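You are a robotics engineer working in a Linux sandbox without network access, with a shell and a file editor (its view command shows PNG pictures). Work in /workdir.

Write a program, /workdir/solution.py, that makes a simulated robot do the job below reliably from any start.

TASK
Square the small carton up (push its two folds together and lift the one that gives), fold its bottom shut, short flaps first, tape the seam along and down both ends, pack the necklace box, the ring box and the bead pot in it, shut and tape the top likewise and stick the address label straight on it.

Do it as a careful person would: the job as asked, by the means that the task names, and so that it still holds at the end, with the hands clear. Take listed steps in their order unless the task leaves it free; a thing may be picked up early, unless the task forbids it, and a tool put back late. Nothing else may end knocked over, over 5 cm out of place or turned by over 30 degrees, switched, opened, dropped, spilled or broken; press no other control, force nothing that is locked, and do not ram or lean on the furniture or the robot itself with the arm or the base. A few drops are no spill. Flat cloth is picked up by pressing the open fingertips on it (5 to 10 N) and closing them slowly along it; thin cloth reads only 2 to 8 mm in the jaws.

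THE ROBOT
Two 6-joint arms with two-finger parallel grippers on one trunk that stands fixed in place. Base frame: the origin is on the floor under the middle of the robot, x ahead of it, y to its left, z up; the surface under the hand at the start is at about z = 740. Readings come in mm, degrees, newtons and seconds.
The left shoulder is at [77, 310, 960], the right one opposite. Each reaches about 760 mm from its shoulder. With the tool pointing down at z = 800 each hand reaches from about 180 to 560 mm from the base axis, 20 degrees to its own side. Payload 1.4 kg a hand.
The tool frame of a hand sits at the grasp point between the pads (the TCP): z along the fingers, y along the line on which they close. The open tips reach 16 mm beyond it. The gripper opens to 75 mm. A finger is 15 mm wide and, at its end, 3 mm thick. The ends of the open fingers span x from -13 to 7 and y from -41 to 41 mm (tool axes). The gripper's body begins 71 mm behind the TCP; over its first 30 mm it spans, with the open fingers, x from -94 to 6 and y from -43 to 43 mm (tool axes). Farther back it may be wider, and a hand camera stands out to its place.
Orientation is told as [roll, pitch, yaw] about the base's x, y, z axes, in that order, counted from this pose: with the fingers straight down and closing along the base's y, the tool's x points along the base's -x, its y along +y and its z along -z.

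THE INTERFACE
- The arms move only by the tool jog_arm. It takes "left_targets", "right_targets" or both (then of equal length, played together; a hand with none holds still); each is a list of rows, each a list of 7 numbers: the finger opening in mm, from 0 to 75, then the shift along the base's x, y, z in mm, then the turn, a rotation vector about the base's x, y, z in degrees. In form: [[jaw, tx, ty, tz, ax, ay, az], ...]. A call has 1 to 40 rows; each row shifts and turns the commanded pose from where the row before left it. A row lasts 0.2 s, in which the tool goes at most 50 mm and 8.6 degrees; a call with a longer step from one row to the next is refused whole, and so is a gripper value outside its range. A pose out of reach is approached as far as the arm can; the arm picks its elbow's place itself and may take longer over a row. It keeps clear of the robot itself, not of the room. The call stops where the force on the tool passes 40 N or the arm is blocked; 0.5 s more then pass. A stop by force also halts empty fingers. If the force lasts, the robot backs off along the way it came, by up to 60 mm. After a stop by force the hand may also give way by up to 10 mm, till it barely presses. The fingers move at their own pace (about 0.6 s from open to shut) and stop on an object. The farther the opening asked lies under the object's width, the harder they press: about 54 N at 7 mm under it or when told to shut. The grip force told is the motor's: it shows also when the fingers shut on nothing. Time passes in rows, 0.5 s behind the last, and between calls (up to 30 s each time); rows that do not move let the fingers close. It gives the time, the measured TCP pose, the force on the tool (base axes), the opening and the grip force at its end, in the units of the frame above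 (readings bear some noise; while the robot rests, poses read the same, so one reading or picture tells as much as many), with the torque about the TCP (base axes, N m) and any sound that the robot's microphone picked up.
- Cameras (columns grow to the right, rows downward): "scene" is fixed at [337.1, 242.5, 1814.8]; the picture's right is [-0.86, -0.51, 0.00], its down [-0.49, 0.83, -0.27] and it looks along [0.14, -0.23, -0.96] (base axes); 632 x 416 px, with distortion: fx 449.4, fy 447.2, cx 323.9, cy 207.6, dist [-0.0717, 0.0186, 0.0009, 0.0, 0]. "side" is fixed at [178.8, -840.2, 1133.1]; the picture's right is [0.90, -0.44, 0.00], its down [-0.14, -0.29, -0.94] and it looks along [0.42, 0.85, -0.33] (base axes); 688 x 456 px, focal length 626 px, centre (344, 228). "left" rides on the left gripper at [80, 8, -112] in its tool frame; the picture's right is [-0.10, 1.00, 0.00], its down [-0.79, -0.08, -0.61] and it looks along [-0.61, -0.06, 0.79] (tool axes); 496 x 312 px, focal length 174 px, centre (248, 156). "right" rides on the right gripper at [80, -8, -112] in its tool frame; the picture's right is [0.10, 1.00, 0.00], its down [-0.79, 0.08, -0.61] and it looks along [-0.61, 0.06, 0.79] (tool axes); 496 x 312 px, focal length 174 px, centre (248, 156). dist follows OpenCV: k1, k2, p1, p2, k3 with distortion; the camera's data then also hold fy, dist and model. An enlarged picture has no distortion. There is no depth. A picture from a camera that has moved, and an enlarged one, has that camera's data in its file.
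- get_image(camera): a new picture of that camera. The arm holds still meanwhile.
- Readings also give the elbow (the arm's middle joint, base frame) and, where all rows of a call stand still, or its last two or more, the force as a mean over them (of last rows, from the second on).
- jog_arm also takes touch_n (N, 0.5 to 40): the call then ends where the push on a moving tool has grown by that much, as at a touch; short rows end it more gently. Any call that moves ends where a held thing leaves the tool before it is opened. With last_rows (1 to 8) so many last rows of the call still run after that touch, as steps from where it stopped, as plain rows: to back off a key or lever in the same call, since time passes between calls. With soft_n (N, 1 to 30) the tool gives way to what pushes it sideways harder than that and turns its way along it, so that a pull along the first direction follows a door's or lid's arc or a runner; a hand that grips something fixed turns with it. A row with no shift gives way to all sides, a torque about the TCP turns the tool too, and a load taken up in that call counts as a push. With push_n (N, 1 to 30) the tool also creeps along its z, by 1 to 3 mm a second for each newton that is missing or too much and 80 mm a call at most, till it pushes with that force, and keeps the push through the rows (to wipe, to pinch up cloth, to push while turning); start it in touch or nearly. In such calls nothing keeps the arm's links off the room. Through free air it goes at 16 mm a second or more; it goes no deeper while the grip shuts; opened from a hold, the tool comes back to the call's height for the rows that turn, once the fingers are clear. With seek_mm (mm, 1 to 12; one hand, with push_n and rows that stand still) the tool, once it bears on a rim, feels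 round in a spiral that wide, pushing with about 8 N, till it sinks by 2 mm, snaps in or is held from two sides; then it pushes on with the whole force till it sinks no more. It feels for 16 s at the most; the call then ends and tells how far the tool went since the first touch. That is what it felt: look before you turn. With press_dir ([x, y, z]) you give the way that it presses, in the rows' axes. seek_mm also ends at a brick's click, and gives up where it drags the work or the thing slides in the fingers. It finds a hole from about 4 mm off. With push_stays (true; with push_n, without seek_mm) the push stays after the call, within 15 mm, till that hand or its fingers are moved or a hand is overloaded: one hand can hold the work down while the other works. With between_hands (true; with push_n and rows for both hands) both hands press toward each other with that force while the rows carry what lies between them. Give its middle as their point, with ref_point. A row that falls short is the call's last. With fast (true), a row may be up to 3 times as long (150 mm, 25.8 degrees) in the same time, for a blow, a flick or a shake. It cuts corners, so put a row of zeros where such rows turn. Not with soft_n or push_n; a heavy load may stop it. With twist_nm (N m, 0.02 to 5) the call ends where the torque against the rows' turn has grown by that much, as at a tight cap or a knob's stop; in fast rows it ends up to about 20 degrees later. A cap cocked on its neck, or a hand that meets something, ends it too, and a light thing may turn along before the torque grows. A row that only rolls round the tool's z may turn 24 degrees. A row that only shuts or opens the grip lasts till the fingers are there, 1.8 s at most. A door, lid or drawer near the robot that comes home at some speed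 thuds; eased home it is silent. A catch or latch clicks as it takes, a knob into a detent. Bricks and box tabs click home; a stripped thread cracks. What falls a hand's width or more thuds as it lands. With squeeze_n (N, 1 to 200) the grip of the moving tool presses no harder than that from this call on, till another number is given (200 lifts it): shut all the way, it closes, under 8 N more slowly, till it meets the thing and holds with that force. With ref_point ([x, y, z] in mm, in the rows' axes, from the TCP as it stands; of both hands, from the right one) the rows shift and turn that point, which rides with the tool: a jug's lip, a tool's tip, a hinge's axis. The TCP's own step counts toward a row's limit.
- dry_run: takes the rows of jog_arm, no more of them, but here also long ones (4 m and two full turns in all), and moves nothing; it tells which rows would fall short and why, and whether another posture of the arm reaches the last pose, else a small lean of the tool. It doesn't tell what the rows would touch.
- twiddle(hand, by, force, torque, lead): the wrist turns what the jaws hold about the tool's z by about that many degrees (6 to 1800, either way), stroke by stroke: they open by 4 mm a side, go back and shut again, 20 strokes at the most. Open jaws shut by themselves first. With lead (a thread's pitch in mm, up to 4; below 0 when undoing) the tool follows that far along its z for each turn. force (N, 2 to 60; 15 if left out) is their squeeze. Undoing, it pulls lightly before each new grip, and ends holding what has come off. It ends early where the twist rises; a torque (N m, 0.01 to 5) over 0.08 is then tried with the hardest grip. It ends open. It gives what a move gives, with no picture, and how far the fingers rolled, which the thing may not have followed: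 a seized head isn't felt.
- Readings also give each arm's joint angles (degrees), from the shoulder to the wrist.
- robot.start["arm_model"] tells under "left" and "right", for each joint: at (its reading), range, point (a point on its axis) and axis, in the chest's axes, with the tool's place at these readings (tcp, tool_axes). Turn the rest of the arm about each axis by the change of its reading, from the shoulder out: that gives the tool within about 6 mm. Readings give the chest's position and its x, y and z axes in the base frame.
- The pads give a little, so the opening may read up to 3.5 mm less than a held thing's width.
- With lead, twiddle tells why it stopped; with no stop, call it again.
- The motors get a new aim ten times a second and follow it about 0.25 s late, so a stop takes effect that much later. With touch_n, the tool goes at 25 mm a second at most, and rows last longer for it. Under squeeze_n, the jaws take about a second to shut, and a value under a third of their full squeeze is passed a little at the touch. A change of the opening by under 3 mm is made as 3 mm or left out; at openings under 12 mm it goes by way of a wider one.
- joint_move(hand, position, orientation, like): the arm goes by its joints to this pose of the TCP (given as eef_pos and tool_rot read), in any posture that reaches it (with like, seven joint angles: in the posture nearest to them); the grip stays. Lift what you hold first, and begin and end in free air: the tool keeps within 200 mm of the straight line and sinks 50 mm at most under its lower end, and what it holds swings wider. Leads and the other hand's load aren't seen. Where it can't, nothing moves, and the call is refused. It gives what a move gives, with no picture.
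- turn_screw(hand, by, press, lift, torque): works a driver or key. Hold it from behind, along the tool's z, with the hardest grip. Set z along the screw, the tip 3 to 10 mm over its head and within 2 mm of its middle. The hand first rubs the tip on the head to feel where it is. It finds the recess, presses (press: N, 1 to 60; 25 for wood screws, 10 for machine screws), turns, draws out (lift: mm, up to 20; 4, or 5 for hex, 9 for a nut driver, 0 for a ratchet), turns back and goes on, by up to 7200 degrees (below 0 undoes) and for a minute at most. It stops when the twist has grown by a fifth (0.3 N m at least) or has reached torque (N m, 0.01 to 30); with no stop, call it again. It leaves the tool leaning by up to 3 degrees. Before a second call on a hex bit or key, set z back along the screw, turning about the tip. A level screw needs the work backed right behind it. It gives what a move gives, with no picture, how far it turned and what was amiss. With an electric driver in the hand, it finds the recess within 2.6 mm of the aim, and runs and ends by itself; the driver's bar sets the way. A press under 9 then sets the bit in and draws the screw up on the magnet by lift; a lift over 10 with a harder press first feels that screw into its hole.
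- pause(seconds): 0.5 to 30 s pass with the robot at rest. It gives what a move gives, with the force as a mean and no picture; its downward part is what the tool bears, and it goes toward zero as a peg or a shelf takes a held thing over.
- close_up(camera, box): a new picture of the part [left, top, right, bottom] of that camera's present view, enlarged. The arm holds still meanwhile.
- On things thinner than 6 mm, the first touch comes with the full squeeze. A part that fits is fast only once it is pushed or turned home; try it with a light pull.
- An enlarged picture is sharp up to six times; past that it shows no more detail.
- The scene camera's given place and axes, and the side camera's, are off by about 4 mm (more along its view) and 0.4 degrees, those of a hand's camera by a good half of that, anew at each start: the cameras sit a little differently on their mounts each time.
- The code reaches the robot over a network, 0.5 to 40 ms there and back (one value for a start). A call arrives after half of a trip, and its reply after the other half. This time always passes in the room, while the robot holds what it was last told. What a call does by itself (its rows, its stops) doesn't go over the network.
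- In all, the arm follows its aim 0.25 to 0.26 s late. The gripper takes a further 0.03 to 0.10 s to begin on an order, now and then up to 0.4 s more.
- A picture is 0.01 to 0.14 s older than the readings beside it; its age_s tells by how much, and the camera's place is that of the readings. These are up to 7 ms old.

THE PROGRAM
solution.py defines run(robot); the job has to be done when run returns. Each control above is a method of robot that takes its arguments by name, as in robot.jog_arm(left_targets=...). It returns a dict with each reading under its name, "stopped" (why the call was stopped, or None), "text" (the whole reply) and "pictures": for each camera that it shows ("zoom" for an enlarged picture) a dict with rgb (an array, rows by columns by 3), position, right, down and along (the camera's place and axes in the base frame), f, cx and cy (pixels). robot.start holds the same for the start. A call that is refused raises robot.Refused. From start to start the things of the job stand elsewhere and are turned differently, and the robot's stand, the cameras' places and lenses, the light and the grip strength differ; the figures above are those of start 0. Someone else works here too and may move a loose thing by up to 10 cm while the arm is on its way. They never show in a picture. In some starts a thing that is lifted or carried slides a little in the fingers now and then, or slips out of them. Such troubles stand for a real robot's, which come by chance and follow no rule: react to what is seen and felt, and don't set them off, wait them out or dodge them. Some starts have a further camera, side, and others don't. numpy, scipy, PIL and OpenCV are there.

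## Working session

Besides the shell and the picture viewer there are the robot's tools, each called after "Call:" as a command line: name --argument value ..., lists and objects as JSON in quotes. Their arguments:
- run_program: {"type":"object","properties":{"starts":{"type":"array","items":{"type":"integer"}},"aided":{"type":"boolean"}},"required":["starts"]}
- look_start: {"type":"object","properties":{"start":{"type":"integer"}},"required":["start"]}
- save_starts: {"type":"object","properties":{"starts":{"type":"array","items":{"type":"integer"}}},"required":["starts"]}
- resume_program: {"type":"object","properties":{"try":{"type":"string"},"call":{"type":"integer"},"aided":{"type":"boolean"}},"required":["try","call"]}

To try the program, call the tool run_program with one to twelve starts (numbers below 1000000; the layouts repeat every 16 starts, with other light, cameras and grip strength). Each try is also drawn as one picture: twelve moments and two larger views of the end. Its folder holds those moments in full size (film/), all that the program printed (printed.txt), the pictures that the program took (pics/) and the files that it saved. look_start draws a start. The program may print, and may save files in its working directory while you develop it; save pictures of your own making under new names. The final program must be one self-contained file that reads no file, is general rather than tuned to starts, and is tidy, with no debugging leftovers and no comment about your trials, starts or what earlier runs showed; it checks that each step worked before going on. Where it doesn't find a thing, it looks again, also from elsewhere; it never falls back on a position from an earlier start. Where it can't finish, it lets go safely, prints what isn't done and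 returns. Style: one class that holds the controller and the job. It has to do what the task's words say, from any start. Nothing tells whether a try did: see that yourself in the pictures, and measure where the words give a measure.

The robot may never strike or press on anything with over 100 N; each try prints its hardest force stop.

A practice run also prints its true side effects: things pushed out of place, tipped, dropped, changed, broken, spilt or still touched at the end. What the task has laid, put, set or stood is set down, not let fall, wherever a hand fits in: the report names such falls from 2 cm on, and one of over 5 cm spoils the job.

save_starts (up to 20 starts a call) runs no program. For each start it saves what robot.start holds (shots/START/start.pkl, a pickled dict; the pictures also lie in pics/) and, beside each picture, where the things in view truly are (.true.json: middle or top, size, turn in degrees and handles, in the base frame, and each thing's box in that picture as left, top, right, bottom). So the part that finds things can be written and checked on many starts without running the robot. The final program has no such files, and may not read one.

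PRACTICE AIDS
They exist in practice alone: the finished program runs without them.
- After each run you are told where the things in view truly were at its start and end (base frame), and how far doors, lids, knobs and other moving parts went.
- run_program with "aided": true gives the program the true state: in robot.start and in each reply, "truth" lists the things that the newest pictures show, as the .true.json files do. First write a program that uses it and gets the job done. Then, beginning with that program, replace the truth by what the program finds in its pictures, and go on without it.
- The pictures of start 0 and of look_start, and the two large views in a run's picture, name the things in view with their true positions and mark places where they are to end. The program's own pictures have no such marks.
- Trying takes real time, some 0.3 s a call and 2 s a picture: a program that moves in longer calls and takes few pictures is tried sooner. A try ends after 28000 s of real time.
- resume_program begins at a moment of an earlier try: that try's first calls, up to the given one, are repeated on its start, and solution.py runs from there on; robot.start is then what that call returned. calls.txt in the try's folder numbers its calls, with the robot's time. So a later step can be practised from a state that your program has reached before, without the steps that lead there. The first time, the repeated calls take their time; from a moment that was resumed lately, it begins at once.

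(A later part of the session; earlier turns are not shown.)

```bash
cd /workdir; cat src/40_square.py src/50_carton.py
```

```text
    # ---------------------------------------------------------------- squaring the carton up

    @staticmethod
    def flat_points(pose):
        return placed([grid(np.linspace(-102, 242, 13), np.linspace(-122, 122, 9), (8,))], *pose)[0]

    @staticmethod
    def folds(pose, swings, slope=35.5):
        """The ways of squaring up: fingertips at the near fold, one at the far fold, and that fold between two of them.

        The tips slope so that, with one corner on the table, another one meets the fold between its two walls."""
        seam, Q = level(pose[2]), turn(Z, pose[2] + 90)
        R = Q @ turn(Z, -swings[1]) @ turn(X, slope) @ DOWN @ turn(Z, -58)
        heel, upper = vec(7, -40.5, 16), vec(7, 37.5, 16)
        near, aside = vec(*pose[:2], TABLE) - seam * 112 - Q[:, 0] * 16, Q[:, 0] * (Q[:, 0] @ R @ (NIB - upper) - 20)

        def stop(along=0.0, down=0.0, up=0.0, lean=35, back=0.0):
            tool = Q @ turn(Z, swings[0]) @ turn(X, -lean) @ DOWN
            return touch(near + Z * (up + 3.5) - seam * back, tool, 0, seam * along - Z * down, vec(0, -3, 16))

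        def edge(force=0.0, down=0.0, up=0.0, back=0.0):
            span = aside + seam * np.sqrt(341 ** 2 - up ** 2) + Z * (up + R[2] @ (NIB - heel))
            return touch(near + span + seam * back, R, 75, -unit(span) * force - Z * down, NIB)

        def notch(angle, along=0.0, down=0.0, off=NONE):
            span = aside + seam * (204 + 140 * cos(angle) + 12 * max(0, -cos(angle) / sin(angle)))
            way = touch(near + span + off + Z * (7 + 140 * sin(angle) - R[2] @ (upper - NIB)), R, 75, -unit(span) * along, NIB)
            return way._replace(force=way.force - Z * down, torque=way.torque + touch(NONE, R, 75, -Z * down, upper).torque)

        return stop, edge, notch

    def swings(self, pose, need):
        """How far each hand has to swing round its fold to square a carton up there; None if one of them can't."""
        def ease(hand, swing):
            stop, edge, notch = self.folds(pose, (swing, swing))
            ways = {"left": [stop(), stop(up=60), *(stop(lean=48, up=up, back=0.65 * up) for up in (0, 25, 50))],
                    "right": [edge(back=24), edge(up=50, back=24), notch(65), notch(135)]}
            return self.ease(hand, ways[hand], FIXED)

        found = [next((swing for swing in options if ease(hand, swing) > need), None)
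                 for hand, options in (("left", (0, 10, 20)), ("right", range(16, 49, 8)))]
        return None if None in found else found

    def work_place(self):
        """Poses through which the flat carton can slide to a place where both hands can square it up."""
        start = self.poses["flat carton"]
        goals = sorted(grid(range(430, 501, 10), range(-210, -69, 10), range(-92, -67, 4)),
                       key=lambda goal: norm((goal - (456, -140, -84)) * vec(1, 0.6, 2)))
        first = self.gap(self.flat_points(start), FIXED)
        for need, goal in [(3.5, start)] * bool((np.abs(start - (460, -140, -81)) <= (35, 70, 13)).all()) + list(product((8, 6, 4), goals)):
            if self.gap(self.flat_points(goal), FIXED) < 2 * need or not self.swings(goal, need):
                continue
            for detour in sorted(grid((-50, 0, 50), (-50, 0, 50), (0,)), key=norm):
                path = [start + (goal - start) * s + detour * sin(180 * s) for s in np.linspace(0, 1, 13)]
                if all(self.gap(self.flat_points(pose), FIXED) > min(first - 1, 8) for pose in path):
                    return path
        raise Trouble("there is no room to square the carton up")

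    def drag(self, path, pull):
        """Slide the flat carton through some poses, with the fingertips of both hands pressed on it."""
        half = path[len(path) // 2]
        towards = turn(Z, -half[2]) @ unit(vec(60, 300, 0) - vec(*half[:2], 0) - 70 * level(half[2]))
        lines, tools = {}, {}
        for hand, side in SIDE.items():
            spot = vec(70, 0, 0) + side * 100 * towards
            lines[hand] = [placed([spot + Z * np.interp(spot[0], (-100, 40), (6, 11))], *pose)[0] for pose in path]
            facing = unit(vec(60, 300 * side, 0) - lines[hand][0] * vec(1, 1, 0))
            tools[hand] = self.reaching(hand, [*lines[hand], lines[hand][0] + Z * 60, lines[hand][-1] + Z * 60], grasp_axes(facing, -8))

        def ways(k, up=0.0, press=0.0, pull=0.0):
            return [touch(line[k] + Z * up, tools[hand], 0, unit(line[max(k, 1)] - line[max(k, 1) - 1] + Z * 1e-3) * pull - Z * press)
                    for hand, line in lines.items()]

        self.approach(*ways(0, 60))
        self.move(*ways(0, 12), speed=100)
        self.move(*ways(0, 0, 6), speed=30, rest=1)
        self.move(*zip(*[ways(k, 0, 6, pull) for k in range(len(path))]), speed=70, rest=1)
        self.move(*zip(ways(-1, 0, 4), ways(-1, 4), ways(-1, 60)), speed=100)
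        self.know("flat carton", path[-1])

    def make_room(self):
        """Put the goods out of the way and slide the flat carton to the place of work."""
        for attempt in range(6):
            path = self.work_place()
            goal = path[-1]
            zone = [self.flat_points(pose) for pose in path[::2]] + placed([grid((-190, -150, -110), range(-80, 81, 20), (8,))], *goal)
            self.clear_away(np.vstack([*zone, WORK]))
            self.park("left")
            self.measure_flat()
            if norm(self.poses["flat carton"] - path[0]) > 8:
                continue
            if norm(goal - path[0]) < 4:
                return
            strokes = int(abs(goal[2] - path[0][2]) / 45) + 1
            self.drag(path[:int(np.ceil(12 / strokes)) + 1], 2.4 + 0.4 * attempt)
            self.park("left", "right")
            self.measure_flat(); log('dragged', path[0], goal, self.poses["flat carton"])
        raise Trouble("the flat carton can't be slid into place")

    def square_up(self):
        """Push the carton's two folds together, harder and harder, and lift the one that gives."""
        self.make_room()
        pose = self.poses["flat carton"]
        stop, edge, notch = self.folds(pose, self.swings(pose, 6) or self.swings(pose, 2))

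        def span():
            return norm(self.tip("left") - self.tip("right", NIB))

        self.approach(stop(up=60), edge(up=50, back=24))
        self.move(stop(up=8), edge(up=8, back=24), speed=100, rest=1)
        self.move(stop(0, 6), edge(0, 2.5, back=24), speed=25)
        self.move([stop(3, 6), stop(7, 6), stop(7, 6)], [edge(7, 2), edge(10), edge(10, up=25)], speed=35, rest=1)
        flat = span(); log('flat', flat)
        if abs(flat - 337) > 10:
            raise Trouble("the folds weren't caught")
        self.know("carton", (*pose[:2] - 2 * level(pose[2])[:2], pose[2], 90, 9, 0, 0, 0, 0, 0))
        for force in (23, 28, 33):
            self.move(stop(0.8 * force, 6), edge(force, up=28), speed=60, rest=2)
            self.move([stop(11, 6), stop(7, 6)], [edge(15, up=52), notch(45, 8, 1)], speed=80, rest=1); log('span', force, span())
            if flat - span() > 9:
                break
        if not 9 < flat - span() < 45:
            raise Trouble("the fold didn't give")
        self.bend_over(stop, notch, level(pose[2]))

    def reopen(self):
        """Square up a carton that has sunk back part of the way."""
        x, y, yaw, _, skewed = self.poses["carton"][:5]
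        seam = level(yaw)
        pose = vec(x, y, yaw) - (72 * sin(skewed) + 4) * seam
        stop, _, notch = self.folds(pose, self.swings(pose, 2) or (0, 24))
        self.approach(stop(up=60), notch(90 - skewed, off=Z * 4 + seam * 45))
        self.move([stop(up=8), stop(0, 6)], [notch(90 - skewed, off=seam * gap) for gap in (30, 15)], speed=60, rest=1)
        self.move([stop(3, 6), stop(7, 6)], [notch(90 - skewed, 3), notch(max(90 - skewed, 45), 8, 1)], speed=50, rest=1)
        self.expect(x=pose[0], y=pose[1], skewed=9)
        self.bend_over(stop, notch, seam)

    def bend_over(self, stop, notch, seam):
        """Bend the walls so far past upright that they spring back to about square."""
        self.move([stop(4, 6, lean=lean) for lean in (38, 44, 48)], [notch(*step) for step in ((65, 5, 3), (88, 3.5, 5), (105, 2, 7))], speed=80)
        self.go("left", [stop(lean=48), stop(lean=48, up=160, back=104)])
        self.go("right", [notch(120, 0.5, 7), notch(135, 0, 7)], speed=80, rest=2)
        self.go("right", [notch(120, 0, 2), notch(105, 0, 1), notch(90), notch(78, off=Z * 4), notch(78, off=Z * 60 + seam * 25)], speed=70)

    # ---------------------------------------------------------------- handling the opened carton

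    def frame(self):
        """The point on the table under the carton's middle, the seam's direction, and the direction across it."""
        x, y, yaw = self.poses["carton"][:3]
        return vec(x, y, TABLE), level(yaw), level(yaw + 90)

    def expect(self, **changes):
        """Note what a step should have changed on the carton."""
        names = ("x", "y", "yaw", "tilt", "skewed", "left", "right", "near", "far", "lower")
        self.know("carton", [changes.get(name, value) for name, value in zip(names, self.poses["carton"])])

    def unfolded(self):
        """The upper flaps that are still to be folded, in their order."""
        return [name for name, (k, folded) in FLAPS.items() if self.poses["carton"][k] < folded]

    def with_flaps(self, view, pose):
        """The standing carton's pose, with those upper flaps corrected whose edges are not where they should be."""
        steps = np.hypot(*[cv2.morphologyEx(tone, cv2.MORPH_GRADIENT, np.ones((3, 3))) for tone in (view.light, 2 * view.red)])
        evidence, pose = (ramp(steps, 0, 0.2) - 0.5) * view.free, pose.copy()
        for name, (k, folded) in reversed(FLAPS.items()):
            if (self.seams, name) not in self.creased or name in SIDE and pose[7:9].max() > 15:
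                continue
            angles = np.arange(-8, 97 if k < 7 else 61, 4)
            scores = vec(*[evidence[carton_edges(view, (*pose[:k], angle, *pose[k + 1:]))].sum() for angle in angles])
            expected, doubt = (angles >= folded, 5) if pose[k] >= folded else (np.abs(angles - pose[k]) < 9, 60)
            if scores.max() > scores[expected].max() + doubt:
                pose[k] = angles[scores.argmax()]
        return pose

    def measure(self):
        """Measure the carton with the scene camera; of the states that it may be in, take the one that fits best."""
        expected = self.poses["carton"]
        view = self.overview(vec(*expected[:2], TABLE + 100), 700)

        def match(guess, within=170):
            spread = (12, 12, 5, 0, 2 if self.seams or guess[6] > 45 else 8)
            return self.locate("carton", [view], guess, within, spread, turns=30, but=("flat carton",))

        pose, misfit = match(expected)
        shut = 90 * bool(self.seams)
        others = []
        if self.former is not None and np.abs(self.former - expected)[[3, 9]].max() > 45:
            others += [match(self.former)]
        if misfit > 0.1:
            others += [match((*expected[:3], 90, 0, *[shut] * 4, 0)), match((*expected[:3], 0, 0, 0, 0, 0, 0, shut))]
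        for other, worse in others:
            if worse < misfit - 0.015:
                log('   other', other, round(worse, 3), 'against', pose, round(misfit, 3))
                pose, misfit = other, worse
        if "flat carton" in self.poses:
            flat, worse = self.locate("flat carton", [view], self.poses["flat carton"], 130, turns=30, but=("carton",))
            self.know("flat carton", flat if worse < misfit else None)
            if worse < misfit:
                return self.know("carton", None)
        if not pose[3] and pose[7] < 80 and ((seen := self.with_flaps(view, pose)) != pose).any():
            log('   flaps', seen, 'against', pose)
            pose, misfit = match(seen, 0)
        self.misfit = misfit
        if misfit > 0.3:
            raise Trouble("the carton isn't seen in any state that it should be in")
        self.know("carton", pose)

    def stand(self):
        """Pinch a long flap and stand the carton at its place; one that lies on its side is tipped on to its far end."""
        x, y, yaw, tilt, skewed = self.poses["carton"][:5]
        goal, lower = FOLDING[bool(self.seams)], 90 * bool(self.seams)
        skews = (skewed, 0) if self.seams else (-skewed if tilt else skewed, -18)        # a standing carton springs back further

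        def pinch(slant, share=0.0, jaw=0.0, back=0.0, up=0.0):
            angle, skew = 90 - tilt * (1 - share), np.interp(share, (0, 1), skews)
            *place, course = vec(x, y, yaw) + (goal - (x, y, yaw)) * share
            seam, across = level(course), level(course + 90)
            middle = vec(*place, TABLE + up + 73 * cos(angle) + (52 + 70 * cos(lower)) * sin(angle))
            flap = -across * (102 + back) + Z * (72 * cos(skew) + 0.1 * back) - seam * (30 + 72 * sin(skew))
            R = turn(-seam, angle + slant * (1 - share)) @ axes(cos(60) * across + sin(60) * seam, across)
            return touch(middle + turn(-seam, angle) @ flap, R, jaw, at=vec(0, 0, 12))

        slants = range(15, 37, 3) if tilt else (0, -8, 8)
        pinch = partial(pinch, max(slants, key=lambda slant: min(self.ease("left", [pinch(slant), pinch(slant, back=50)]), 7)))
        self.travel("left", pinch(0, 50, 50))
        self.confirm()
        self.go("left", pinch(0, 50), speed=100, rest=1)
        self.go("left", pinch(0), rest=4)
        if self.width("left") < 1:
            raise Trouble("the flap wasn't caught")
        self.go("left", [pinch(share, up=np.interp(share, (0, 0.2, 1), (10, 25, 20))) for share in np.linspace(0, 1, 7)], speed=120)
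        self.go("left", pinch(1)._replace(force=-2 * Z), speed=30, rest=2)
        self.expect(x=goal[0], y=goal[1], yaw=goal[2], tilt=0, skewed=skews[1], left=0, right=0, near=0, far=-3, lower=lower)
        self.go("left", pinch(1, 50), rest=2)
        self.go("left", pinch(1, 50, 70))

    def rim(self):
        """The middle of the carton's upper face, once that is shut."""
        return self.frame()[0] + Z * (106.5 + 69 * cos(self.poses["carton"][-1]))

    def fold_short(self, hand):
        """Fold the short flap on a hand's side in, so far that it stays there; the other hand backs the opposite wall."""
        middle, seam, across = self.rim() - Z * 7, *self.frame()[1:]
        other, inward = OTHER[hand], seam * SIDE[hand]
        hinge = (seam * 101.7 + across * 14) * SIDE[hand]
        tools = {"left": axes(turn(seam, 20) @ (seam * sin(30) - Z * cos(30)), -across),
                 "right": axes(turn(seam, 32) @ (-seam * sin(3) - Z * cos(3)), -across)}

        def ways(angle, force=0.0, gap=0.0, up=0.0):
            along, onto = inward * sin(angle) + Z * cos(angle), inward * cos(angle) - Z * sin(angle)
            level_force = force * max(cos(angle), 0)
            fold = touch(middle - hinge + along * (59 if force else 55) - onto * 3 + Z * up, tools[hand], 36,
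                         onto * force - Z * 0.3 * level_force, vec(0, -18 * np.sign(tools[hand][:, 1] @ inward), 16))
            back = touch(middle + hinge + inward * (5 + gap) + Z * (1.3 * up - 14), tools[other], 0, -inward * level_force)
            return (fold, back) if hand == "left" else (back, fold)

        self.approach(*ways(-15, gap=18, up=60))
        self.move(*ways(-15, gap=18), speed=100, rest=1)
        self.creased.add((self.seams, hand))
        steps = ((0, 1), (10, 3.5), (20, 5.5), (30, 6), (45, 6), (60, 6), (75, 6), (90, 6), (105, 5), (118, 5), (132, 6.5))
        self.move(*zip(*[ways(*step) for step in steps]), speed=40, rest=1)
        if self.strayed(hand):
            raise Trouble("the flap isn't felt under the finger")
        self.expect(skewed=0, **{hand: 70})
        self.move(*zip(*[ways(angle, gap=12) for angle in (120, 100, 80, 60, 40)], ways(30, gap=12, up=50)), speed=80)

    def fold_long(self, name):
        """Pinch the far or the near long flap and fold it; the right hand keeps the short ones under the first."""
        middle, seam, across = self.rim(), *self.frame()[1:]
        side, start = 1 if name == "far" else -1, max(self.poses["carton"][FLAPS[name][0]], 0)

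        def hold(up, along=55, roll=0, down=0.0, aside=12):
            R = turn(across, roll) @ axes(turn(seam, 33) @ -Z, -across)
            return touch(middle + seam * along - across * aside + Z * up, R, 75, -Z * down, vec(0, 39 * np.sign(R[:, 1] @ seam), 16))

        def pinch(angle, jaw=0.0, down=0.0, twist=0.0, back=0.0):
            T, forward = turn(seam, side * angle), -Z * cos(72) + seam * sin(72)
            point = middle - Z * 3.5 + side * across * 70 - seam * 82 + T @ (Z * 54 + side * across * 2 - forward * back)
            way = touch(point, T @ axes(forward, -Z), jaw, -Z * down, at=vec(0, 0, 12))
            return way._replace(torque=way.torque + side * seam * twist)

        def bend(*steps, **options):
            self.go("left", [pinch(max(angle, start), 0, *push) for angle, *push in steps], speed=60, spin=30, **options)
            log('bend', steps[-1], self.width("left"), self.pose("left")[0] - self.way["left"].p, turn_vector(self.pose("left")[1] @ self.way["left"].R.T))
            if not 1 < self.width("left") < 4.5 or self.strayed("left"):
                raise Trouble("the flap is jammed or has slipped out")

        self.approach(pinch(start, 45, back=60), hold(110) if side == 1 else self.way["right"])
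        self.go("left", pinch(start, 45), speed=100, rest=1)
        self.go("left", pinch(start), rest=3)
        if self.width("left") < 1:
            raise Trouble("the flap wasn't caught")
        self.creased.add((self.seams, name))
        if side == 1:       # one finger takes the right flap down, and only then can the other one reach over the left flap
            bend((0, 4.5))
            self.go("right", [hold(45, roll=22), hold(0, 54, 22, 2), hold(0, 38, 22, 1)], speed=70)
            along = 38 - np.clip((self.tip("right") - self.way["right"].p - self.way["right"].R @ TIP) @ seam, 0, 12)
            self.go("right", [hold(0, along, 22, 1), hold(-4, along, 8), hold(-10, 38)], speed=70)
        bend((0, 7), (15, 7, 0.3), (30, 5, 0.15))
        bend((45, 5))
        if side == 1:
            self.go("right", hold(110, 39, aside=30))
            self.park("right")
        bend((60, 5), (84, 4.5), rest=2)
        self.expect(left=85, right=85, **{name: 38})
        self.go("left", [pinch(60, 0, 3), pinch(42)])
        self.go("left", pinch(42, 34), rest=1)
        self.go("left", pinch(42, 34, back=45))

    def carry(self, path, force):
        """Press two fingertips on the carton's ends and take the axle between them through some points, each with a yaw."""
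        body = np.vstack(hand_parts(0)) - TIP
        body = body[body[:, 2] < 0] / norm(body[body[:, 2] < 0])[:, None]

        def way(hand, R, point, yaw, gap=0.0, force=0.0):
            inward, R = level(yaw) * SIDE[hand], turn(Z, yaw) @ R
            return touch(point - inward * (103.5 + gap), R, 0, inward * force, max(TIPS, key=lambda at: inward @ R @ at))

        def tool(hand):
            def slope(R):           # by how many degrees the hand keeps off the wall
                return -np.degrees((SIDE[hand] * body @ R[0]).max())

            def merit(R):
                ways = [way(hand, R, *path[k], 20) for k in (0, 2, -1)]
                low = min(self.hand_points(hand, *way[:3])[:, 2].min() for way in ways) - TABLE
                return min(self.ease(hand, ways, self.others("carton")), low - 8, slope(R))

            options = [axes(level(90 - 90 * SIDE[hand] + swing) * cos(pitch) - Z * sin(pitch), Z) @ turn(Z, roll)
                       for swing, pitch, roll in product(range(-60, 31, 6), (15, 25, 35, 45), range(0, 360, 15))]
            return max((R for R in options if slope(R) > 4), key=merit)

        tools = {hand: tool(hand) for hand in SIDE}

        def ways(*where):
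            return [way(hand, R, *where) for hand, R in tools.items()]

        self.approach(*ways(*path[0], 22))
        self.move(*ways(*path[0], 8), speed=80)
        self.move(*ways(*path[0], 0, force), speed=30, rest=1)
        self.move(*zip(*[ways(*step, 0, force) for step in path]), speed=50, rest=1)
        self.move(*zip(ways(*path[-1]), ways(*path[-1], 22)), speed=70)

    def slide(self, goal):
        """Slide the standing carton to a place."""
        height = self.rim()[2] - 55
        self.carry([(vec(x, y, height) - 25 * level(yaw + 90), yaw) for x, y, yaw in np.linspace(self.poses["carton"][:3], goal, 5)], 5)
        self.expect(x=goal[0], y=goal[1], yaw=goal[2])

    def roll_over(self):
        """Lift the carton, which stands on its open flaps, by an axle near its front, and let it swing down on its back."""
        middle, _, across = self.frame()
        yaw = self.poses["carton"][2]
        path = ((-43, 120), (-43, 150), (-43, 190), (-35, 188), (-10, 177), (20, 163), (45, 148), (60, 132), (65, 113))
        self.carry([(middle + across * forward + Z * up, yaw) for forward, up in path], 8)
        self.know("carton", (*(middle + across * 70)[:2], yaw, 90, 0, 90, 90, 90, 90, 0))
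```

```bash
cd /workdir; cat src/55_pack.py src/60_tape.py src/70_label.py
```

```text
    def pack(self, name):
        """Set one of the goods on the carton's floor with the right hand; the left one brings it within reach."""
        stow = GOODS[name]

        def grip(pose):
            return self.grips("right", name, pose, stow.depth, (stow.tilt,), (stow.offset,))[0]

        def plan(pose):
            room, way = grip(pose)
            if room < 1:
                raise Trouble(f"the {name} is out of reach")
            return way, way.p + way.R @ TIP - vec(*pose[:2], TABLE)

        if grip(self.poses[name])[0] < 4:
            self.shift(name, lambda pose: [goal for goal in self.shared_spots(name, pose)[:90] if grip(goal)[0] > 8])
        self.park("left")
        height = self.pick("right", name, plan)[2]
        middle, seam, across = self.frame()

        def way(up, aside, lean, jaw=0.0):
            point = middle + seam * (stow.along - stow.side * stow.offset) + across * aside + Z * (8 + height + up)
            return touch(point, grasp_axes(stow.side * seam, stow.tilt, stow.side * lean), jaw)

        path = ((192, 8, 16), (140, 8, 10), (90, 0.3 * stow.across, 2), (38, 0.4 * stow.across, 0),
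                *((up, stow.across, stow.lean) for up in (33, 8)))
        self.travel("right", way(*path[0]), upright=True)
        self.confirm()
        self.go("right", [way(*step) for step in path], speed=70, rest=1)
        self.go("right", way(0, *path[-1][1:])._replace(force=-Z), speed=30, rest=1)
        jaw = self.width("right") + 10
        self.let_go("right", jaw)
        self.go("right", [way(*step, jaw) for step in path[::-1]], speed=90)
        if not self.packed_in(name):
            raise Trouble(f"the {name} isn't seen in the carton")

    def packed_in(self, name):
        """Look into the carton for one of the goods, and note it if it is there."""
        x, y, yaw = self.poses["carton"][:3]
        kind, stow = KINDS[name], GOODS[name]
        view = self.look_at("right", vec(x, y, TABLE + 40), 300, heights=(82, 88))
        floor, mouth = placed([grid((-100, 100), (-70, 70), (z,)) for z in (8, 175)], x, y, yaw)

        def shape(pose, name=name):
            return [part + Z * 8 for part in KINDS[name].shape(pose)]

        others = [grown(part, 3) for other, pose in self.packed.items() for part in shape(pose, other)]
        known = view.free & (silhouette(view, [mouth]) > 0) & (silhouette(view, others) == 0)
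        sight = view, kind.colour(view) * (1 - card_colour(view)), known
        place = placed([vec(stow.along, stow.across, 0)], x, y, yaw)[0][:2]
        guesses = [search(sight, shape, (*place, yaw, tilt), yaw + np.arange(-45, 46 + tilt, 15), [floor]) for tilt in (0, 90)]
        pose, _, misfit = min((fit([sight], shape, guess, (12, 12, 6)) for guess in guesses), key=lambda found: found[2])
        log('inside', name, (pose[:3] - (x, y, yaw)) @ turn(Z, yaw), pose[3], misfit)
        if misfit < 0.5:
            self.packed[name] = pose
        return misfit < 0.5

    def recover(self, name):
        """Find a thing that has slipped out of the hand: in the open carton, or else on the table."""
        if not (name in GOODS and self.seams and self.poses["carton"][-1] and self.packed_in(name)):
            self.park("right")
            self.hunt(name)

    # ---------------------------------------------------------------- the tape gun
    # Its frame lies in the roller: x forward, y along the roller, z up as it is used. A grip is the tool's pose in it.

    @staticmethod
    def gun_frame(pose, up=0.0):
        """The frame of the gun that lies on its side."""
        Q = turn(Z, pose[2])
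        return vec(*pose[:2], TABLE + 29 + up) + Q @ vec(142, -52, 0), np.column_stack([Q[:, 0], -Z, Q[:, 1]])

    @staticmethod
    def gun_grip(slant, side):
        """A grip across the handle, with the camera on the roll's side (1) or away from it (-1)."""
        return vec(-192, 9, 30), axes(vec(sin(slant), cos(slant), 0), side * X)

    @staticmethod
    def gun_way(grip, roller, G, push=NONE, weight=4.7, jaw=0.0):
        """The way that brings the gun's frame to a pose, bears its weight and pushes with the roller."""
        p = roller + G @ grip[0]
        torque = np.cross(roller - p, push) + np.cross(roller + G @ vec(-130, 0, 45) - p, weight * Z)
        return Way(p, G @ grip[1], jaw, push + weight * Z, torque / 1000)

    def gun_ease(self, grip, *poses):
        return self.ease("right", [self.gun_way(grip, *self.gun_frame(pose, up), jaw=55) for pose in poses for up in (0, 70)],
                         self.others("tape gun"))

    def gun_ready(self, pose, need=4):
        """Whether the gun would lie out of the carton's way, and so that it can be taken up for taping."""
        return pose[1] < -482 - 7 * need and self.gun_ease(self.gun_grip(*TAPING_GRIP), pose) > need

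    def ready_place(self, home):
        """Such a pose that is near the gun's own place."""
        changes = sorted(grid((0, -25, -50, 25), range(-175, 51, 25), range(-90, 91, 5)), key=norm)
        return next((home + change for change in changes if self.gun_ready(home + change, 9)), home)

    def lift_gun(self, plan):
        """Grip the gun where it is seen and lift it; plan(pose) gives the grip and the pose to lay it down in."""
        for _ in range(6):
            pose = self.poses["tape gun"]
            self.travel("right", self.gun_way(plan(pose)[0], *self.gun_frame(pose, 80), weight=0, jaw=75))
            if not self.is_there("right", "tape gun", 15):
                continue
            pose = self.poses["tape gun"]
            grip, goal = plan(pose)
            way = self.gun_way(grip, *self.gun_frame(pose), weight=0, jaw=55)
            if norm(turn_vector(way.R @ self.way["right"].R.T)) > 25:
                continue
            miss = self.settle("right", way._replace(p=way.p + Z * 45))
            if not self.is_there("right", "tape gun", 12):
                continue
            self.go("right", way._replace(p=way.p + miss), speed=80, rest=1)
            self.go("right", self.shifted("right", jaw=0), rest=4)
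            if abs(self.width("right") - 22) < 4:
                (roller, G), (p, R) = self.gun_frame(pose), self.pose("right")
                self.grip = (p - roller) @ G, G.T @ R
                self.gun_home = pose if self.gun_home is None else self.gun_home
                self.take("right", "tape gun", pose)
                self.go("right", self.gun_way(self.grip, *self.gun_frame(pose, 30)), speed=60)
                return goal
            self.let_go("right", 55)
            self.go("right", self.shifted("right", Z * 80))
        raise Trouble("the tape gun can't be gripped")

    def lay_gun(self, pose):
        self.travel("right", self.gun_way(self.grip, *self.gun_frame(pose, 30)))
        self.go("right", self.gun_way(self.grip, *self.gun_frame(pose, 10)), speed=60)
        self.go("right", self.gun_way(self.grip, *self.gun_frame(pose), weight=1), speed=25, rest=1)
        self.let_go("right", 55)
        self.know("tape gun", pose)
        self.go("right", self.shifted("right", Z * 80))

    def move_gun(self, place):
        """Lay the gun down in the pose that place(home) gives, or turned as far towards it as the wrist allows."""
        def plan(pose):
            goal = place(pose if self.gun_home is None else self.gun_home)
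            grips = [self.gun_grip(slant, side) for side, slant in product((-1, 1), (20, 30, 10, 40, 0, -20))]
            for need, short in product((7, 2), sorted(range(-160, 181, 20), key=abs)):
                for grip in grips:
                    if self.gun_ease(grip, pose) > need and self.gun_ease(grip, goal + Z * short) > need:
                        return grip, goal + Z * short
            raise Trouble("the tape gun is out of reach")

        self.lay_gun(self.lift_gun(plan))

    def take_gun(self):
        """Take the gun up as it is held for taping; gives where it lay."""
        def plan(pose):
            if not self.gun_ready(pose, 1):
                raise Trouble("the tape gun has been moved")
            return self.gun_grip(*TAPING_GRIP), pose

        return self.lift_gun(plan)

    def tape_seam(self):
        """Lay the tape up the right end, along the seam and down the left end, while the left hand holds the carton."""
        middle, seam, across = self.rim(), *self.frame()[1:]
        aside = 0.0

        def gun(along, up, pitch, push=0.0, down=0.0):
            G = np.column_stack([seam * cos(pitch) - Z * sin(pitch), across, seam * sin(pitch) + Z * cos(pitch)])
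            return self.gun_way(self.grip, middle + seam * along + across * aside + Z * up, G, seam * push - Z * down)

        def run(*step, left=None, speed=40):
            """Move the gun; gives where the roller has got to, and steers it back to the seam."""
            nonlocal aside
            self.move(left, gun(*step), speed=speed, rest=1)
            p, R = self.pose("right")
            along, off, up = (p - R @ self.grip[1].T @ self.grip[0] - middle) @ np.column_stack([seam, across, Z])
            aside = np.clip(aside - 0.4 * off, -10, 10); self.note_tape(f'{vec(*step)} {aside:.1f}', vec(along, off, up))
            return along, up

        def hold(up, jaw, down=0.0, brace=0.0, off=0.0, lean=0.0):
            R = turn(seam, -lean) @ axes(seam * sin(41) - Z * cos(41), -seam)
            return touch(middle + seam * 10 + across * off + Z * up, R, jaw, seam * brace - Z * down)

        def beside(up, down=0.0, brace=0.0):
            R = turn(seam, -44) @ turn(across, -28) @ turn(Z, -21) @ axes(-Z, -seam)
            return touch(middle - seam * 28 + across * 52 + Z * up, R, 0, seam * brace - Z * down)

        self.approach(hold(85, 75, off=11, lean=14), gun(155, -46, 92))
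        self.go("left", [hold(59, 75, off=11, lean=14), hold(59, 75, lean=14), hold(46, 75),      # one finger outside each flap
                         hold(20, 75, 6), hold(12, 50, 8), hold(0, 40, 15)], speed=50, rest=2)
        run(135, -46, 92)
        run(122, -46, 92)
        run(115.5, -46, 92, speed=25)
        run(115.5, -46, 92, -5, left=hold(0, 40, 15, 2))
        wall = run(115.5, -18, 90, -5, -1)[0]
        for up, push in ((-11, 3.5), (-5, 3), *((up, 2.5) for up in range(0, 33, 4))):
            reached = run(wall, up, 88, -push, -1, left=hold(0, 40, 15, 0.4 * push))[0]
            if reached < wall - 16:
                break
        aside = 0.0
        run(min(reached, wall - 20), 12, 88, -1, 4, left=hold(0, 40, 15, 1))
        run(60, 12, 88, -1, 8)
        self.go("left", [hold(0, 40), hold(30, 40), beside(30)], speed=100)
        self.go("left", [beside(5), beside(0, 14)], speed=40, rest=1)
        for along, pitch in ((30, 79), (0, 70), (-30, 59), (-55, 50)):
            run(along, 12, pitch, -1, 9)
        reached, top = run(-74, 12, 36, -1, 7)
        for along in range(-82, -140, -5):
            reached, up = run(along, 12, 36, -1, 6 if reached > -92 else 4.5)
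            if up < top - 9:
                break
        aside = 0.0
        run(-115.5, -12, 36, 1.5, 1)
        run(-115.5, -14, 36, 6.5, 1, left=beside(0, 14, -2.5))
        run(-115.5, -29, 38, 6.5, 1)
        run(-115.5, -44, 42, 6.5, 1)
        run(-115.5, -44, 55, 5, 1)
        run(-115.5, -44, 55, left=beside(0, 14))
        run(-145, -44, 55)
        self.go("left", [beside(0), beside(40)], speed=100)
        self.expect(left=90, right=90, near=90, far=90)
        self.park("left")

    def tape(self):
        """Tape the seam that is up, and look whether the tape lies along all of it and down both ends."""
        pose = self.take_gun()
        self.tape_seam()
        self.lay_gun(pose)
        self.park("right")
        self.measure()
        middle, seam, across = self.rim(), *self.frame()[1:]

        def taped(view, line):
            """Tape is redder than the card beside it, or brighter where it shines."""
            sheet = line[:, None] + across * vec(-56, -48, -8, 0, 8, 48, 56)[:, None]
            red, light = (np.median(tone[:, 2:5], axis=1) - np.median(tone[:, (0, 1, 5, 6)], axis=1)
                          for tone in (sample(view, view.red, sheet), sample(view, view.light, sheet)))
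            log('tape', ((red + 0.25 * np.maximum(light, 0)) * 100).round().astype(int))
            return (red + 0.25 * np.maximum(light, 0) < 0.03).sum() < 2

        whole = taped(self.overview(middle, 330), middle + seam * np.arange(-96, 97, 8)[:, None])
        for hand, side in SIDE.items():
            edge = middle - side * seam * 104
            view = self.look_at(hand, edge - Z * 30, 200, lambda way: 3 * side * (way.p + way.R @ LENS) @ seam, heights=(15, 25, 35, 45))
            whole &= taped(view, edge - Z * np.arange(9, 31, 3)[:, None])
            self.park(hand)
        if not whole:
            raise Trouble("the tape doesn't cover the seam and both ends")
        self.seams += 1

    # ---------------------------------------------------------------- the label
    # It is pinched by its overhanging end; a pinch is how far the hand swings off its length, and the camera's side.

    @staticmethod
    def label_way(point, yaw, pinch, pitch, jaw=0.0):
        """The way that holds the label at a point, heading for yaw and sloping down along its length."""
        swing, side = pinch
        return touch(point, turn(level(yaw + 90), pitch) @ axes(level(yaw + swing), side * level(yaw + swing + 90)), jaw)

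    def find_label(self):
        """Measure the label on its feeder; it heads away from its overhanging end."""
        feeder = self.poses["feeder"]
        point = vec(*feeder[:2], LABEL_HEIGHT)
        for look in (partial(self.overview, point, 330), partial(self.look_at, "left", point, 230)):
            pose, misfit = self.locate("label", [look()], feeder, 130, but=("feeder",))
            if misfit < 0.2:
                self.know("label", pose)
                return vec(*pose[:2], LABEL_HEIGHT), nearest(pose[2], heading(feeder - pose), 180)
        raise Trouble("the label isn't seen on its feeder")

    def label_plan(self, middle, yaw):
        """The ways that pinch the label, its pinch and how much room these and the sticking on leave."""
        def ways(pinch, pitch):
            forward = level(yaw + pinch[0])
            R = turn(np.cross(Z, forward), pitch) @ self.label_way(NONE, yaw, pinch, 0).R
            point = middle - level(yaw) * 31 - level(yaw + 90) * 10 * sin(pinch[0])
            return [touch(point + offset, R, jaw) for offset, jaw in
                    ((Z * 25 - forward * 45, 36), (-forward * 34, 36), (NONE, 36), (Z * 15 - level(yaw) * 8, 0), (Z * 70 - level(yaw) * 20, 0))]

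        def room(pinch, pitch):
            lying = [self.label_way(self.label_spot(-33) + Z * up, self.poses["carton"][2], pinch, 25) for up in (5, 60)]
            return min(self.ease("left", ways(pinch, pitch), self.others("feeder", "label")), self.ease("left", lying, FIXED),
                       self.gap(self.hand_points("left", *ways(pinch, pitch)[2][:3]), ["feeder"]) + 5)

        options = product(product(range(-70, -9, 10), (1, -1)), (20, 30, 40))
        pinch, pitch = max(options, key=lambda option: min(room(*option), 8) - 0.03 * abs(option[0][0]) - 0.06 * option[1])
        return ways(pinch, pitch), pinch, room(pinch, pitch)

    def label_spot(self, along):
        """A point on the middle line of the label's place, which is on the far long flap."""
        _, seam, across = self.frame()
        return self.rim() + seam * along + across * 35

    def take_label(self):
        """Pinch the label and peel it off its feeder."""
        ways, self.pinch, room = self.label_plan(*self.find_label())
        if room < 7.5 and not self.stands_at(self.rolling):
            self.slide(self.rolling)
            self.review()
            ways, self.pinch, room = self.label_plan(*self.find_label())
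        if room < 2:
            raise Trouble("the label can't be reached")
        self.travel("left", ways[0])
        self.know("label", None)
        miss = self.settle("left", ways[1])
        ways = [way._replace(p=way.p + miss) for way in ways[2:]]
        self.go("left", ways[0], speed=50, rest=1)
        self.go("left", ways[0]._replace(jaw=0), rest=4)
        flat = self.label_way(NONE, 0, self.pinch, 0)
        self.held["left"] = (grid((-15, 30, 78), (-32, 32), (-10, 0)) - flat.p) @ flat.R
        self.go("left", ways[1:], speed=35, rest=1)

    def stick_label(self):
        """Lay the label on the carton, along its seam, and press it on with the right hand."""
        if not len(self.held["left"]):
            self.take_label()
        yaw, across = self.poses["carton"][2], self.frame()[2]
        miss, askew = NONE, 0.0

        def hanging(pose):          # the label from the fingertips on
            return [vec(*pose[:2], self.tip("left")[2]) + grid((0, 76), (-30, 30), (0,)) @ turn(Y, 32).T @ turn(Z, pose[2]).T]

        def lay(along, up, jaw=0.0):
            return self.label_way(self.label_spot(along) - miss + Z * up, yaw - askew, self.pinch, 25, jaw)

        def press(along, aside, up=0.0, force=0.0):
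            return touch(self.label_spot(along) + across * aside + Z * up, grasp_axes(-across, -22), 30, -Z * force)

        def dab(*spots):
            for spot in spots:
                self.go("right", [self.shifted("right", Z * 12), press(*spot, 12), press(*spot, 3)], speed=80)
                self.go("right", press(*spot, 0, 7), speed=40, rest=3)

        self.travel("left", lay(-20, 75))
        view = self.overview(self.label_spot(0) + Z * 50, 380)
        pose, _, misfit = fit([self.sight(view, "label", ("feeder", "carton"))], hanging, (*self.tip("left")[:2], yaw), (8, 8, 5))
        if misfit > 0.3:
            self.let_go("left", 30)
            raise Trouble("the label isn't in the hand")
        self.confirm(view)
        miss, askew = (vec(*pose[:2], 0) - self.tip("left")) * vec(1, 1, 0), pose[2] - yaw; self.trace_label('fit', miss, askew, misfit)
        miss = miss - self.settle("left", lay(-20, 55))
        self.go("left", [lay(-20, 40), lay(-27, 25), lay(-33, 6)], speed=30, rest=1)
        self.travel("right", press(24, 0, 50))
        dab((24, 0))
        self.go("left", lay(-33, 12, 12), speed=30, rest=2)
        self.held["left"] = np.zeros((0, 3))
        self.go("left", [lay(-58, 14, 12), lay(-90, 40, 12)], speed=25); self.trace_label('away')
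        self.park("left")
        dab(*product((8, 24), (-15, 15)), *product((-8, -24), (15, -15)))
        self.go("right", self.shifted("right", Z * 60))
        self.park("right")
        self.measure()
        self.labelled = self.label_stuck()
        if not self.labelled:
            raise Trouble("the label isn't seen to lie straight on the carton")

    def label_stuck(self):
        middle, yaw = self.label_spot(0), self.poses["carton"][2]
        sight = self.sight(self.overview(middle, 330), "label", ("feeder", "carton"))
        pose, _, misfit = fit([sight], lambda pose: [part + Z * (middle[2] - LABEL_HEIGHT) for part in KINDS["label"].shape(pose)],
                              (*middle[:2], yaw), (12, 12, 6)); log('label', pose - (*middle[:2], yaw), misfit); self.trace_label('end')
        return misfit < 0.2 and abs(pose[2] - yaw) < 6
```

```bash
cd /workdir; cat src/80_job.py src/90_dev.py; cat mk.sh lg.sh dev/go.py dev/r.py dev/trace.py dev/a.py
```

```text
    # ---------------------------------------------------------------- the job

    def stands_at(self, place):
        off = self.poses["carton"][:3] - place
        share = 1.5 if any(place is folding for folding in FOLDING) else 1
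        return norm(off[:2]) < 13 * share and abs(off[2]) < 5 * share

    def next_step(self):
        """What the state of the work asks for next, and the method that does it; None when all is done."""
        if not self.surveyed:
            return "find all things", self.survey
        for name in (*GOODS, "tape gun"):
            if name not in self.poses and name not in self.packed:
                return f"find the {name}", partial(self.recover, name)
        if self.seams < 2 and not self.gun_ready(self.poses["tape gun"]):
            return "lay the tape gun ready", partial(self.move_gun, self.ready_place)
        if "carton" not in self.poses:
            return "square the carton up", self.square_up
        (tilt, skewed, lower), flaps = self.poses["carton"][[3, 4, 9]].round(), self.unfolded()
        end, folding = ("top", FOLDING[1]) if self.seams else ("bottom", FOLDING[0])
        waiting = [name for name in GOODS if name not in self.packed]
        if not lower and self.in_the_way(WORK):
            return "put the goods aside", partial(self.clear_away, WORK)
        if tilt and skewed > 28:
            return "square the carton up", self.reopen
        if tilt or not (self.seams or len(flaps) < 4 or self.stands_at(folding)):
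            return f"stand the carton with its {end} up", self.stand
        if self.seams == 2:
            off = self.poses["tape gun"] - self.gun_home
            if not self.labelled:
                return "stick the label on", self.stick_label
            if norm(off[:2]) > 25 or abs(nearest(off[2], 0)) > 15:
                return "put the tape gun back", partial(self.move_gun, lambda home: home)
            return None
        if self.seams and not lower:
            place, what, action = self.rolling, "roll the carton over", self.roll_over
        elif self.seams and waiting:
            place, what, action = folding, f"pack the {waiting[0]}", partial(self.pack, waiting[0])
        elif flaps:
            fold = self.fold_short if flaps[0] in SIDE else self.fold_long
            place, what, action = folding, f"fold the {end}'s {flaps[0]} flap", partial(fold, flaps[0])
        else:
            place, what, action = TAPING, f"tape the {end}", self.tape
        return (what, action) if self.stands_at(place) else (f"slide the carton to where it can {what}", partial(self.slide, place))

    def review(self):
        """Park the hands and look where the loose things are now."""
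        self.park(*sorted(SIDE, key=lambda hand: -self.way[hand].p[2]))
        if "carton" in self.poses:
            self.measure()
        view = self.overview()
        for name in (*GOODS, "tape gun"):
            for within in (0, 150) if name in self.poses else ():
                pose, misfit = self.locate(name, [view], self.poses[name], within, turns=None if name in GOODS else 45)
                if misfit < 0.35:
                    if norm((pose - self.poses[name])[:2]) > 8:
                        self.know(name, pose); log('moved', name, pose, misfit)
                    break

    def back_off(self):
        """After a failure: draw the hands back from what they touch, and put down what they still carry."""
        for hand in SIDE:
            self.go(hand, self.shifted(hand), rest=8)
            if self.strayed(hand):
                self.go(hand, self.shifted(hand, self.pose(hand)[0] - self.way[hand].p), speed=80)
            if not len(self.held[hand]) or hand in self.taken and self.width(hand) < 12:
                self.let_go(hand, max(self.way[hand].jaw, 20))
            for step in [-self.way[hand].R[:, 2] * 50] * (hand not in self.taken) + [Z * 30] * 7:
                way = self.shifted(hand, step)
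                if self.gap(self.hand_points(hand, *self.way[hand][:3]), self.things) < 15 and self.ease(hand, [way]) > 2:
                    self.go(hand, way, speed=80)
        for hand, (name, pose, way) in list(self.taken.items()):
            if name == "tape gun":
                self.lay_gun(pose)
            else:
                self.set_down(hand, name, pose, way)

    def attempt(self, action):
        """Do something; gives whether it went without trouble."""
        try:
            action()
            return True
        except (Trouble, self.robot.Refused) as trouble:
            print(f"trouble: {trouble}")
            return False

    def work(self):
        """Do step after step and look at the result of each; one that fails is begun anew, up to three times."""
        tries = Counter()
        while step := self.next_step():
            what, action = step
            tries[what] += 1
            if tries[what] > 4:
                break
            self.former = self.poses.get("carton")
            if not self.attempt(action):
                self.attempt(self.back_off)
            if self.surveyed and not (self.attempt(self.review) or self.attempt(self.review)):
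                break
        self.attempt(partial(self.park, *SIDE))
        print(f"Not done: {what}, and all that follows it." if step else "The carton is packed, taped and labelled.")


# ======================================================================== development only
import os, pickle, json, warnings, time, traceback
warnings.simplefilter('ignore')
np.set_printoptions(precision=1, suppress=True, linewidth=200)
_log = open('log.txt', 'w')
def log(*a): print(*[round(float(x), 2) if isinstance(x, (float, np.floating)) else x for x in a], file=_log, flush=True)
class _P(pickle.Pickler):
    def persistent_id(self, o):
        if isinstance(o, type) and globals().get(o.__name__) is o and o.__module__ == Packer.__module__: return o.__name__
class _U(pickle.Unpickler):
    def persistent_load(self, n): return globals()[n]
VERBOSE = [False]; STOP = [None]; TRACE = [None]
class Halt(Exception): pass
class Dev(Packer):
    def __init__(self, robot):
        self.n = 0; self.truth = {}; self.cams = dict(robot.start.get('pictures') or {}); self.offset = None; self.misfit = 0
        if 'scene' not in self.cams: robot.start['pictures'] = {'scene': None}
        super().__init__(robot); self.note(robot.start)
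    def note(self, r):
        for t in r.get('truth') or []: self.truth[t['name']] = dict(t, n=self.n)
    def call(self, name, **kw):
        self.n += 1; r = super().call(name, **kw); self.note(r)
        if name == 'get_image': self.cams[kw['camera']] = r['pictures'][kw['camera']]
        if name == 'jog_arm':
            for l in r['text'].split('\n'):
                if l and not l.startswith(('time_s', 'left_', 'right_', 'chest', 'truth', 'stops so far')) and 'joints allow' not in l: log(f'   !#{self.n}', l[:230])
        return r
    def move(self, left=None, right=None, **kw):
        for h, ws in (('left', left), ('right', right)):
            for w in ([] if ws is None else [ws] if isinstance(ws, Way) else ws):
                q = self.joints(h, w); sl = leeway(h, q)
                if sl < 0.5: log(f'   IK#{self.n+1}', h, w.p, q, round(sl, 1))
        try: return super().move(left, right, **kw)
        finally:
            if VERBOSE[0]: self.show(hands=[h for h, w in (('left', left), ('right', right)) if w is not None])
            names = [f.name for f in traceback.extract_stack()]
            if TRACE[0] in names and not {'travel', *TRACE[1:]} & set(names): self.trace(f'#{self.n}')
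    def show(self, tag='', hands=SIDE):
        for h in hands:
            p, R = self.pose(h); w = self.way[h]
            log(f"#{self.n} {tag} {h[0]} tip={self.tip(h)} err={p+R@TIP-w.p-w.R@TIP} dr={np.linalg.norm(turn_vector(R@w.R.T)):.1f} F={-np.array(self.read[h+'_ft_force'])} want={w.force} w={self.read[h+'_width']} q={joints_for(h,*self.reading(h)).round()}")
    def pic(self, cam): return self.call('get_image', camera=cam)['pictures'][cam]
    def peek(self, cam, P, size):
        if cam not in self.cams: self.pic(cam)
        c = self.cams[cam]; d = P - c['position']; z = d @ c['along']; u = c['cx'] + c['f'] * (d @ c['right']) / z; v = c['cy'] + c['f'] * (d @ c['down']) / z
        k = c['f'] * size / 2 / z; H, W = c['rgb'].shape[:2]
        return self.call('close_up', camera=cam, box=[int(max(0, u - k * W / H)), int(max(0, v - k)), int(min(W, u + k * W / H)), int(min(H, v + k))])['pictures']['zoom']
    def ang(self):
        T = self.truth; g = lambda n: T.get('small carton ' + n, {}).get('now'); r = lambda e: ' '.join(str(None if g(x + e) is None else round(g(x + e))) for x in ('left', 'right', 'front', 'back'))
        return f"wall {g('left wall')} bot {r(' bottom flap')} top {r(' top flap')}"
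    def save(self, name, **kw):
        _P(open(f'/workdir/ck/{name}.pkl', 'wb')).dump(({k: v for k, v in self.__dict__.items() if k not in ('robot', 'last')}, kw))
    def restore(self, name):
        d, kw = _U(open(f'/workdir/ck/{name}.pkl', 'rb')).load(); self.__dict__.update(d); return kw
    def true_frame(self):
        T = {k[13:]: np.array(t['centre']) for k, t in self.truth.items() if k.startswith('small carton') and 'centre' in t and t['n'] == self.n}
        P = {k[13:]: np.array(t['pivot']) for k, t in self.truth.items() if k.endswith('flap') and t['n'] == self.n}
        M = {'': (0, 0, -71.7), 'back wall': (0, 0, 71.7), 'left wall': (-101.7, 0, 0), 'right wall': (101.7, 0, 0)}
        a = [M[k] for k in M if k in T]; b = [T[k] for k in M if k in T]
        for k, p in P.items():
            s, e, _ = k.split(); m = M['' if s == 'front' else s + ' wall']; a.append((m[0], (47 if s in ('left', 'right') else 50.5) * (1 if e == 'top' else -1), m[2])); b.append(p)
        assert len(a) > 3
        a, b = np.array(a, float), np.array(b, float); R = Rotation.align_vectors(b - b.mean(0), a - a.mean(0))[0].as_matrix()
        return b.mean(0) - R @ a.mean(0), R[:, 0], R[:, 1]
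    def measure_flat(self):
        super().measure_flat(); t = self.truth.get('small carton'); p = self.poses['flat carton']
        if t and self.offset is None: self.offset = (vec(*t['centre'][:2], 0), p - vec(*t['centre'][:2], nearest(t['yaw'], p[2], 180)))
    def true(self, name):
        t = self.truth[name]; o, d = self.offset
        return o + turn(Z, d[2]) @ (vec(*t['centre']) - o) + vec(*d[:2], 0), t.get('yaw', 0) + d[2]
    def overview(self, *a):
        v = super().overview(*a); self.last = v; return v
    def look(self, cam):
        v = super().look(cam); self.last = v; return v
    def trace(self, tag, *a):
        self.peek('side' if 'side' in self.cams else 'scene', self.things.get('carton', self.things.get('flat carton'))[0].p + Z * 20, 400)
        log(tag, self.ang(), *[self.tip(h) for h in SIDE], [(round(norm(self.asked[h][0]-self.reading(h)[0])), round(norm(vec(*self.read[h+'_ft_force'])))) for h in SIDE], *[np.array(x) for x in a])
    def trace_label(self, tag, *a):
        if 'address label' not in self.truth: return
        t = self.truth['address label']; p, yaw = self.true('address label'); o, ex, f = self.frame()
        if t['n'] == self.n: log(f'#{self.n}', tag, (p - self.rim()) @ np.column_stack([ex, f, Z]), nearest(yaw + 90 - self.poses['carton'][2], 0, 180), t['tilt'], t['foot_top_z'], *a)
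    def note_tape(self, tag, r):
        F = -vec(*self.read['right_ft_force']) - 4.7 * Z; _, ex, f = self.frame()
        log(f'      t#{self.n}', tag, r, 'F', vec(F @ ex, F @ f, F[2]))
    def measure(self):
        try: super().measure()
        finally:
            try:
                p, ex, up = self.true_frame(); o, d = self.offset; T = turn(Z, d[2]); t = vec(*(o + T @ (p - o) + vec(*d[:2], 0))[:2], nearest(heading(T @ ex), -60, 180))
            except Exception: t = ''
            log(f'   m#{self.n} {self.misfit:.2f}', self.poses.get('carton', vec()).round().astype(int), t, self.ang())
            v = self.last; pickle.dump((tuple(v._replace(red=v.red.astype(np.float16), yellow=v.yellow.astype(np.float16), light=v.light.astype(np.float16))), dict(self.poses), dict(self.truth), self.top), open(f'v{self.n:03d}.pkl', 'wb'))
    def next_step(self):
        s = super().next_step(); self.save(f'{os.path.basename(os.getcwd())[:3]}_{start_no()}_{self.n}')
        log(f"STEP #{self.n} {self.read['time_s']:.0f}s", s and s[0])
        if s and STOP[0] and STOP[0] in s[0]: raise Halt()
        return s
    def attempt(self, action):
        def logged():
            try: action()
            except (Trouble, self.robot.Refused) as e:
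                log(f'TROUBLE #{self.n}', e, [f'{f.name}:{f.lineno}' for f in traceback.extract_tb(e.__traceback__)][1:])
                if STOP[0] == 'trouble': raise Halt()
                raise
        return super().attempt(logged)
def start_no(): return os.getcwd().split('start')[-1]
def run(robot):
    c = Dev(robot); t = time.process_time()
    try: main(c, start_no())
    except Halt: pass
    except Exception as e: log(*[f'{f.name}:{f.lineno}' for f in traceback.extract_tb(e.__traceback__)], repr(e)[:300]); print('FAILED', repr(e)[:150])
    log('END cpu', time.process_time() - t)
#!/bin/bash
cd /workdir; cat src/[0-8]*.py src/90_dev.py "$@" > solution.py; mkdir -p /tmp/mk; cd /tmp/mk; python3 -c "import runpy; runpy.run_path('/workdir/solution.py')" && (python3 -m pyflakes /workdir/solution.py 2>/dev/null | grep -i undefined; echo built)
#!/bin/bash
# lg.sh run [exclude-regex]
cd /workdir; for r in runs/$1_start*; do echo "== $r"; grep -v 't#' $r/log.txt | grep -vE "^confirm [0-9]{1,2}$|heard: rip$|${2:-^zzz}" | awk '/IK#/{if(!(($1) in s)){s[$1]=1;print};next}{print}' | cut -c1-190; done
def main(c,n):
    c.work()
def main(c,n):
    c.restore(CK[n]); c.__dict__.setdefault("creased",set()); c.work()
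SPLIT=[None]; COUNT=[1]; PARTS=[1]; WHOLE=[1]
_mv=Dev.move
def mv(self,left=None,right=None,**kw):
    names=[f.name for f in traceback.extract_stack()]
    if self.offset is None: self.offset=(NONE,NONE)
    if set(SPLIT)&set(names) and 'travel' not in names:
        li=lambda w:[None] if w is None else [w] if isinstance(w,Way) else list(w)
        L,R=li(left),li(right)
        if WHOLE[0] and any(w is not None and norm(w.force)>5.2 for w in L+R): _mv(self,left,right,**kw); L,R=L[-1:],R[-1:]
        for k in range(max(len(L),len(R))):
          A,B=L[min(k,len(L)-1)],R[min(k,len(R)-1)]; w0=dict(self.way)
          for j in range(1,PARTS[0]+1):
            a,b=[None if w is None else between(w0[h],w,j/PARTS[0]) for h,w in (('left',A),('right',B))]
            try: _mv(self,a,b,**kw)
            finally:
              th=self.things.get('carton',self.things.get('flat carton'))[0]
              self.peek('side' if 'side' in self.cams else 'scene', th.p+Z*20, 480)
              try: p,ex,up=self.true_frame(); o,d=self.offset; p=o+turn(Z,d[2])@(p-o)+vec(*d[:2],0)
              except Exception: p=ex=up=NONE
              pose=self.poses.get('carton',self.poses.get('flat carton'))
              o,s,f=vec(*pose[:2],TABLE),level(pose[2]),level(pose[2]+90); M=np.column_stack([s,f,Z]); I=lambda v:np.round(v).astype(int)
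              log(f'#{self.n}',I((p-o)@M),I(ex@M*100)[1:],I(up@M*100)[1],self.ang().split(' top')[0 if not self.seams else 1],*[x for h,w in (('left',a),('right',b)) if w is not None for x in (h[0],I((self.tip(h)-o)@M),I((self.tip(h)-w.p-w.R@TIP)@M),I(turn_vector(self.pose(h)[1]@w.R.T)@M),round(self.width(h)),'lag',round(norm(self.asked[h][0]-self.reading(h)[0])),round(norm(turn_vector(self.asked[h][1]@self.reading(h)[1].T))),'F',I(vec(*self.read[h+'_ft_force'])@M))])
    else: _mv(self,left,right,**kw)
Dev.move=mv
_ns=Dev.next_step
def ns(self):
    COUNT[0]-=1
    if COUNT[0]<0: raise Halt()
    return _ns(self)
Dev.next_step=ns
CK={'58':'112_58_106'}
SPLIT[:]=['fold_short']; COUNT[0]=8; WHOLE[0]=0
```

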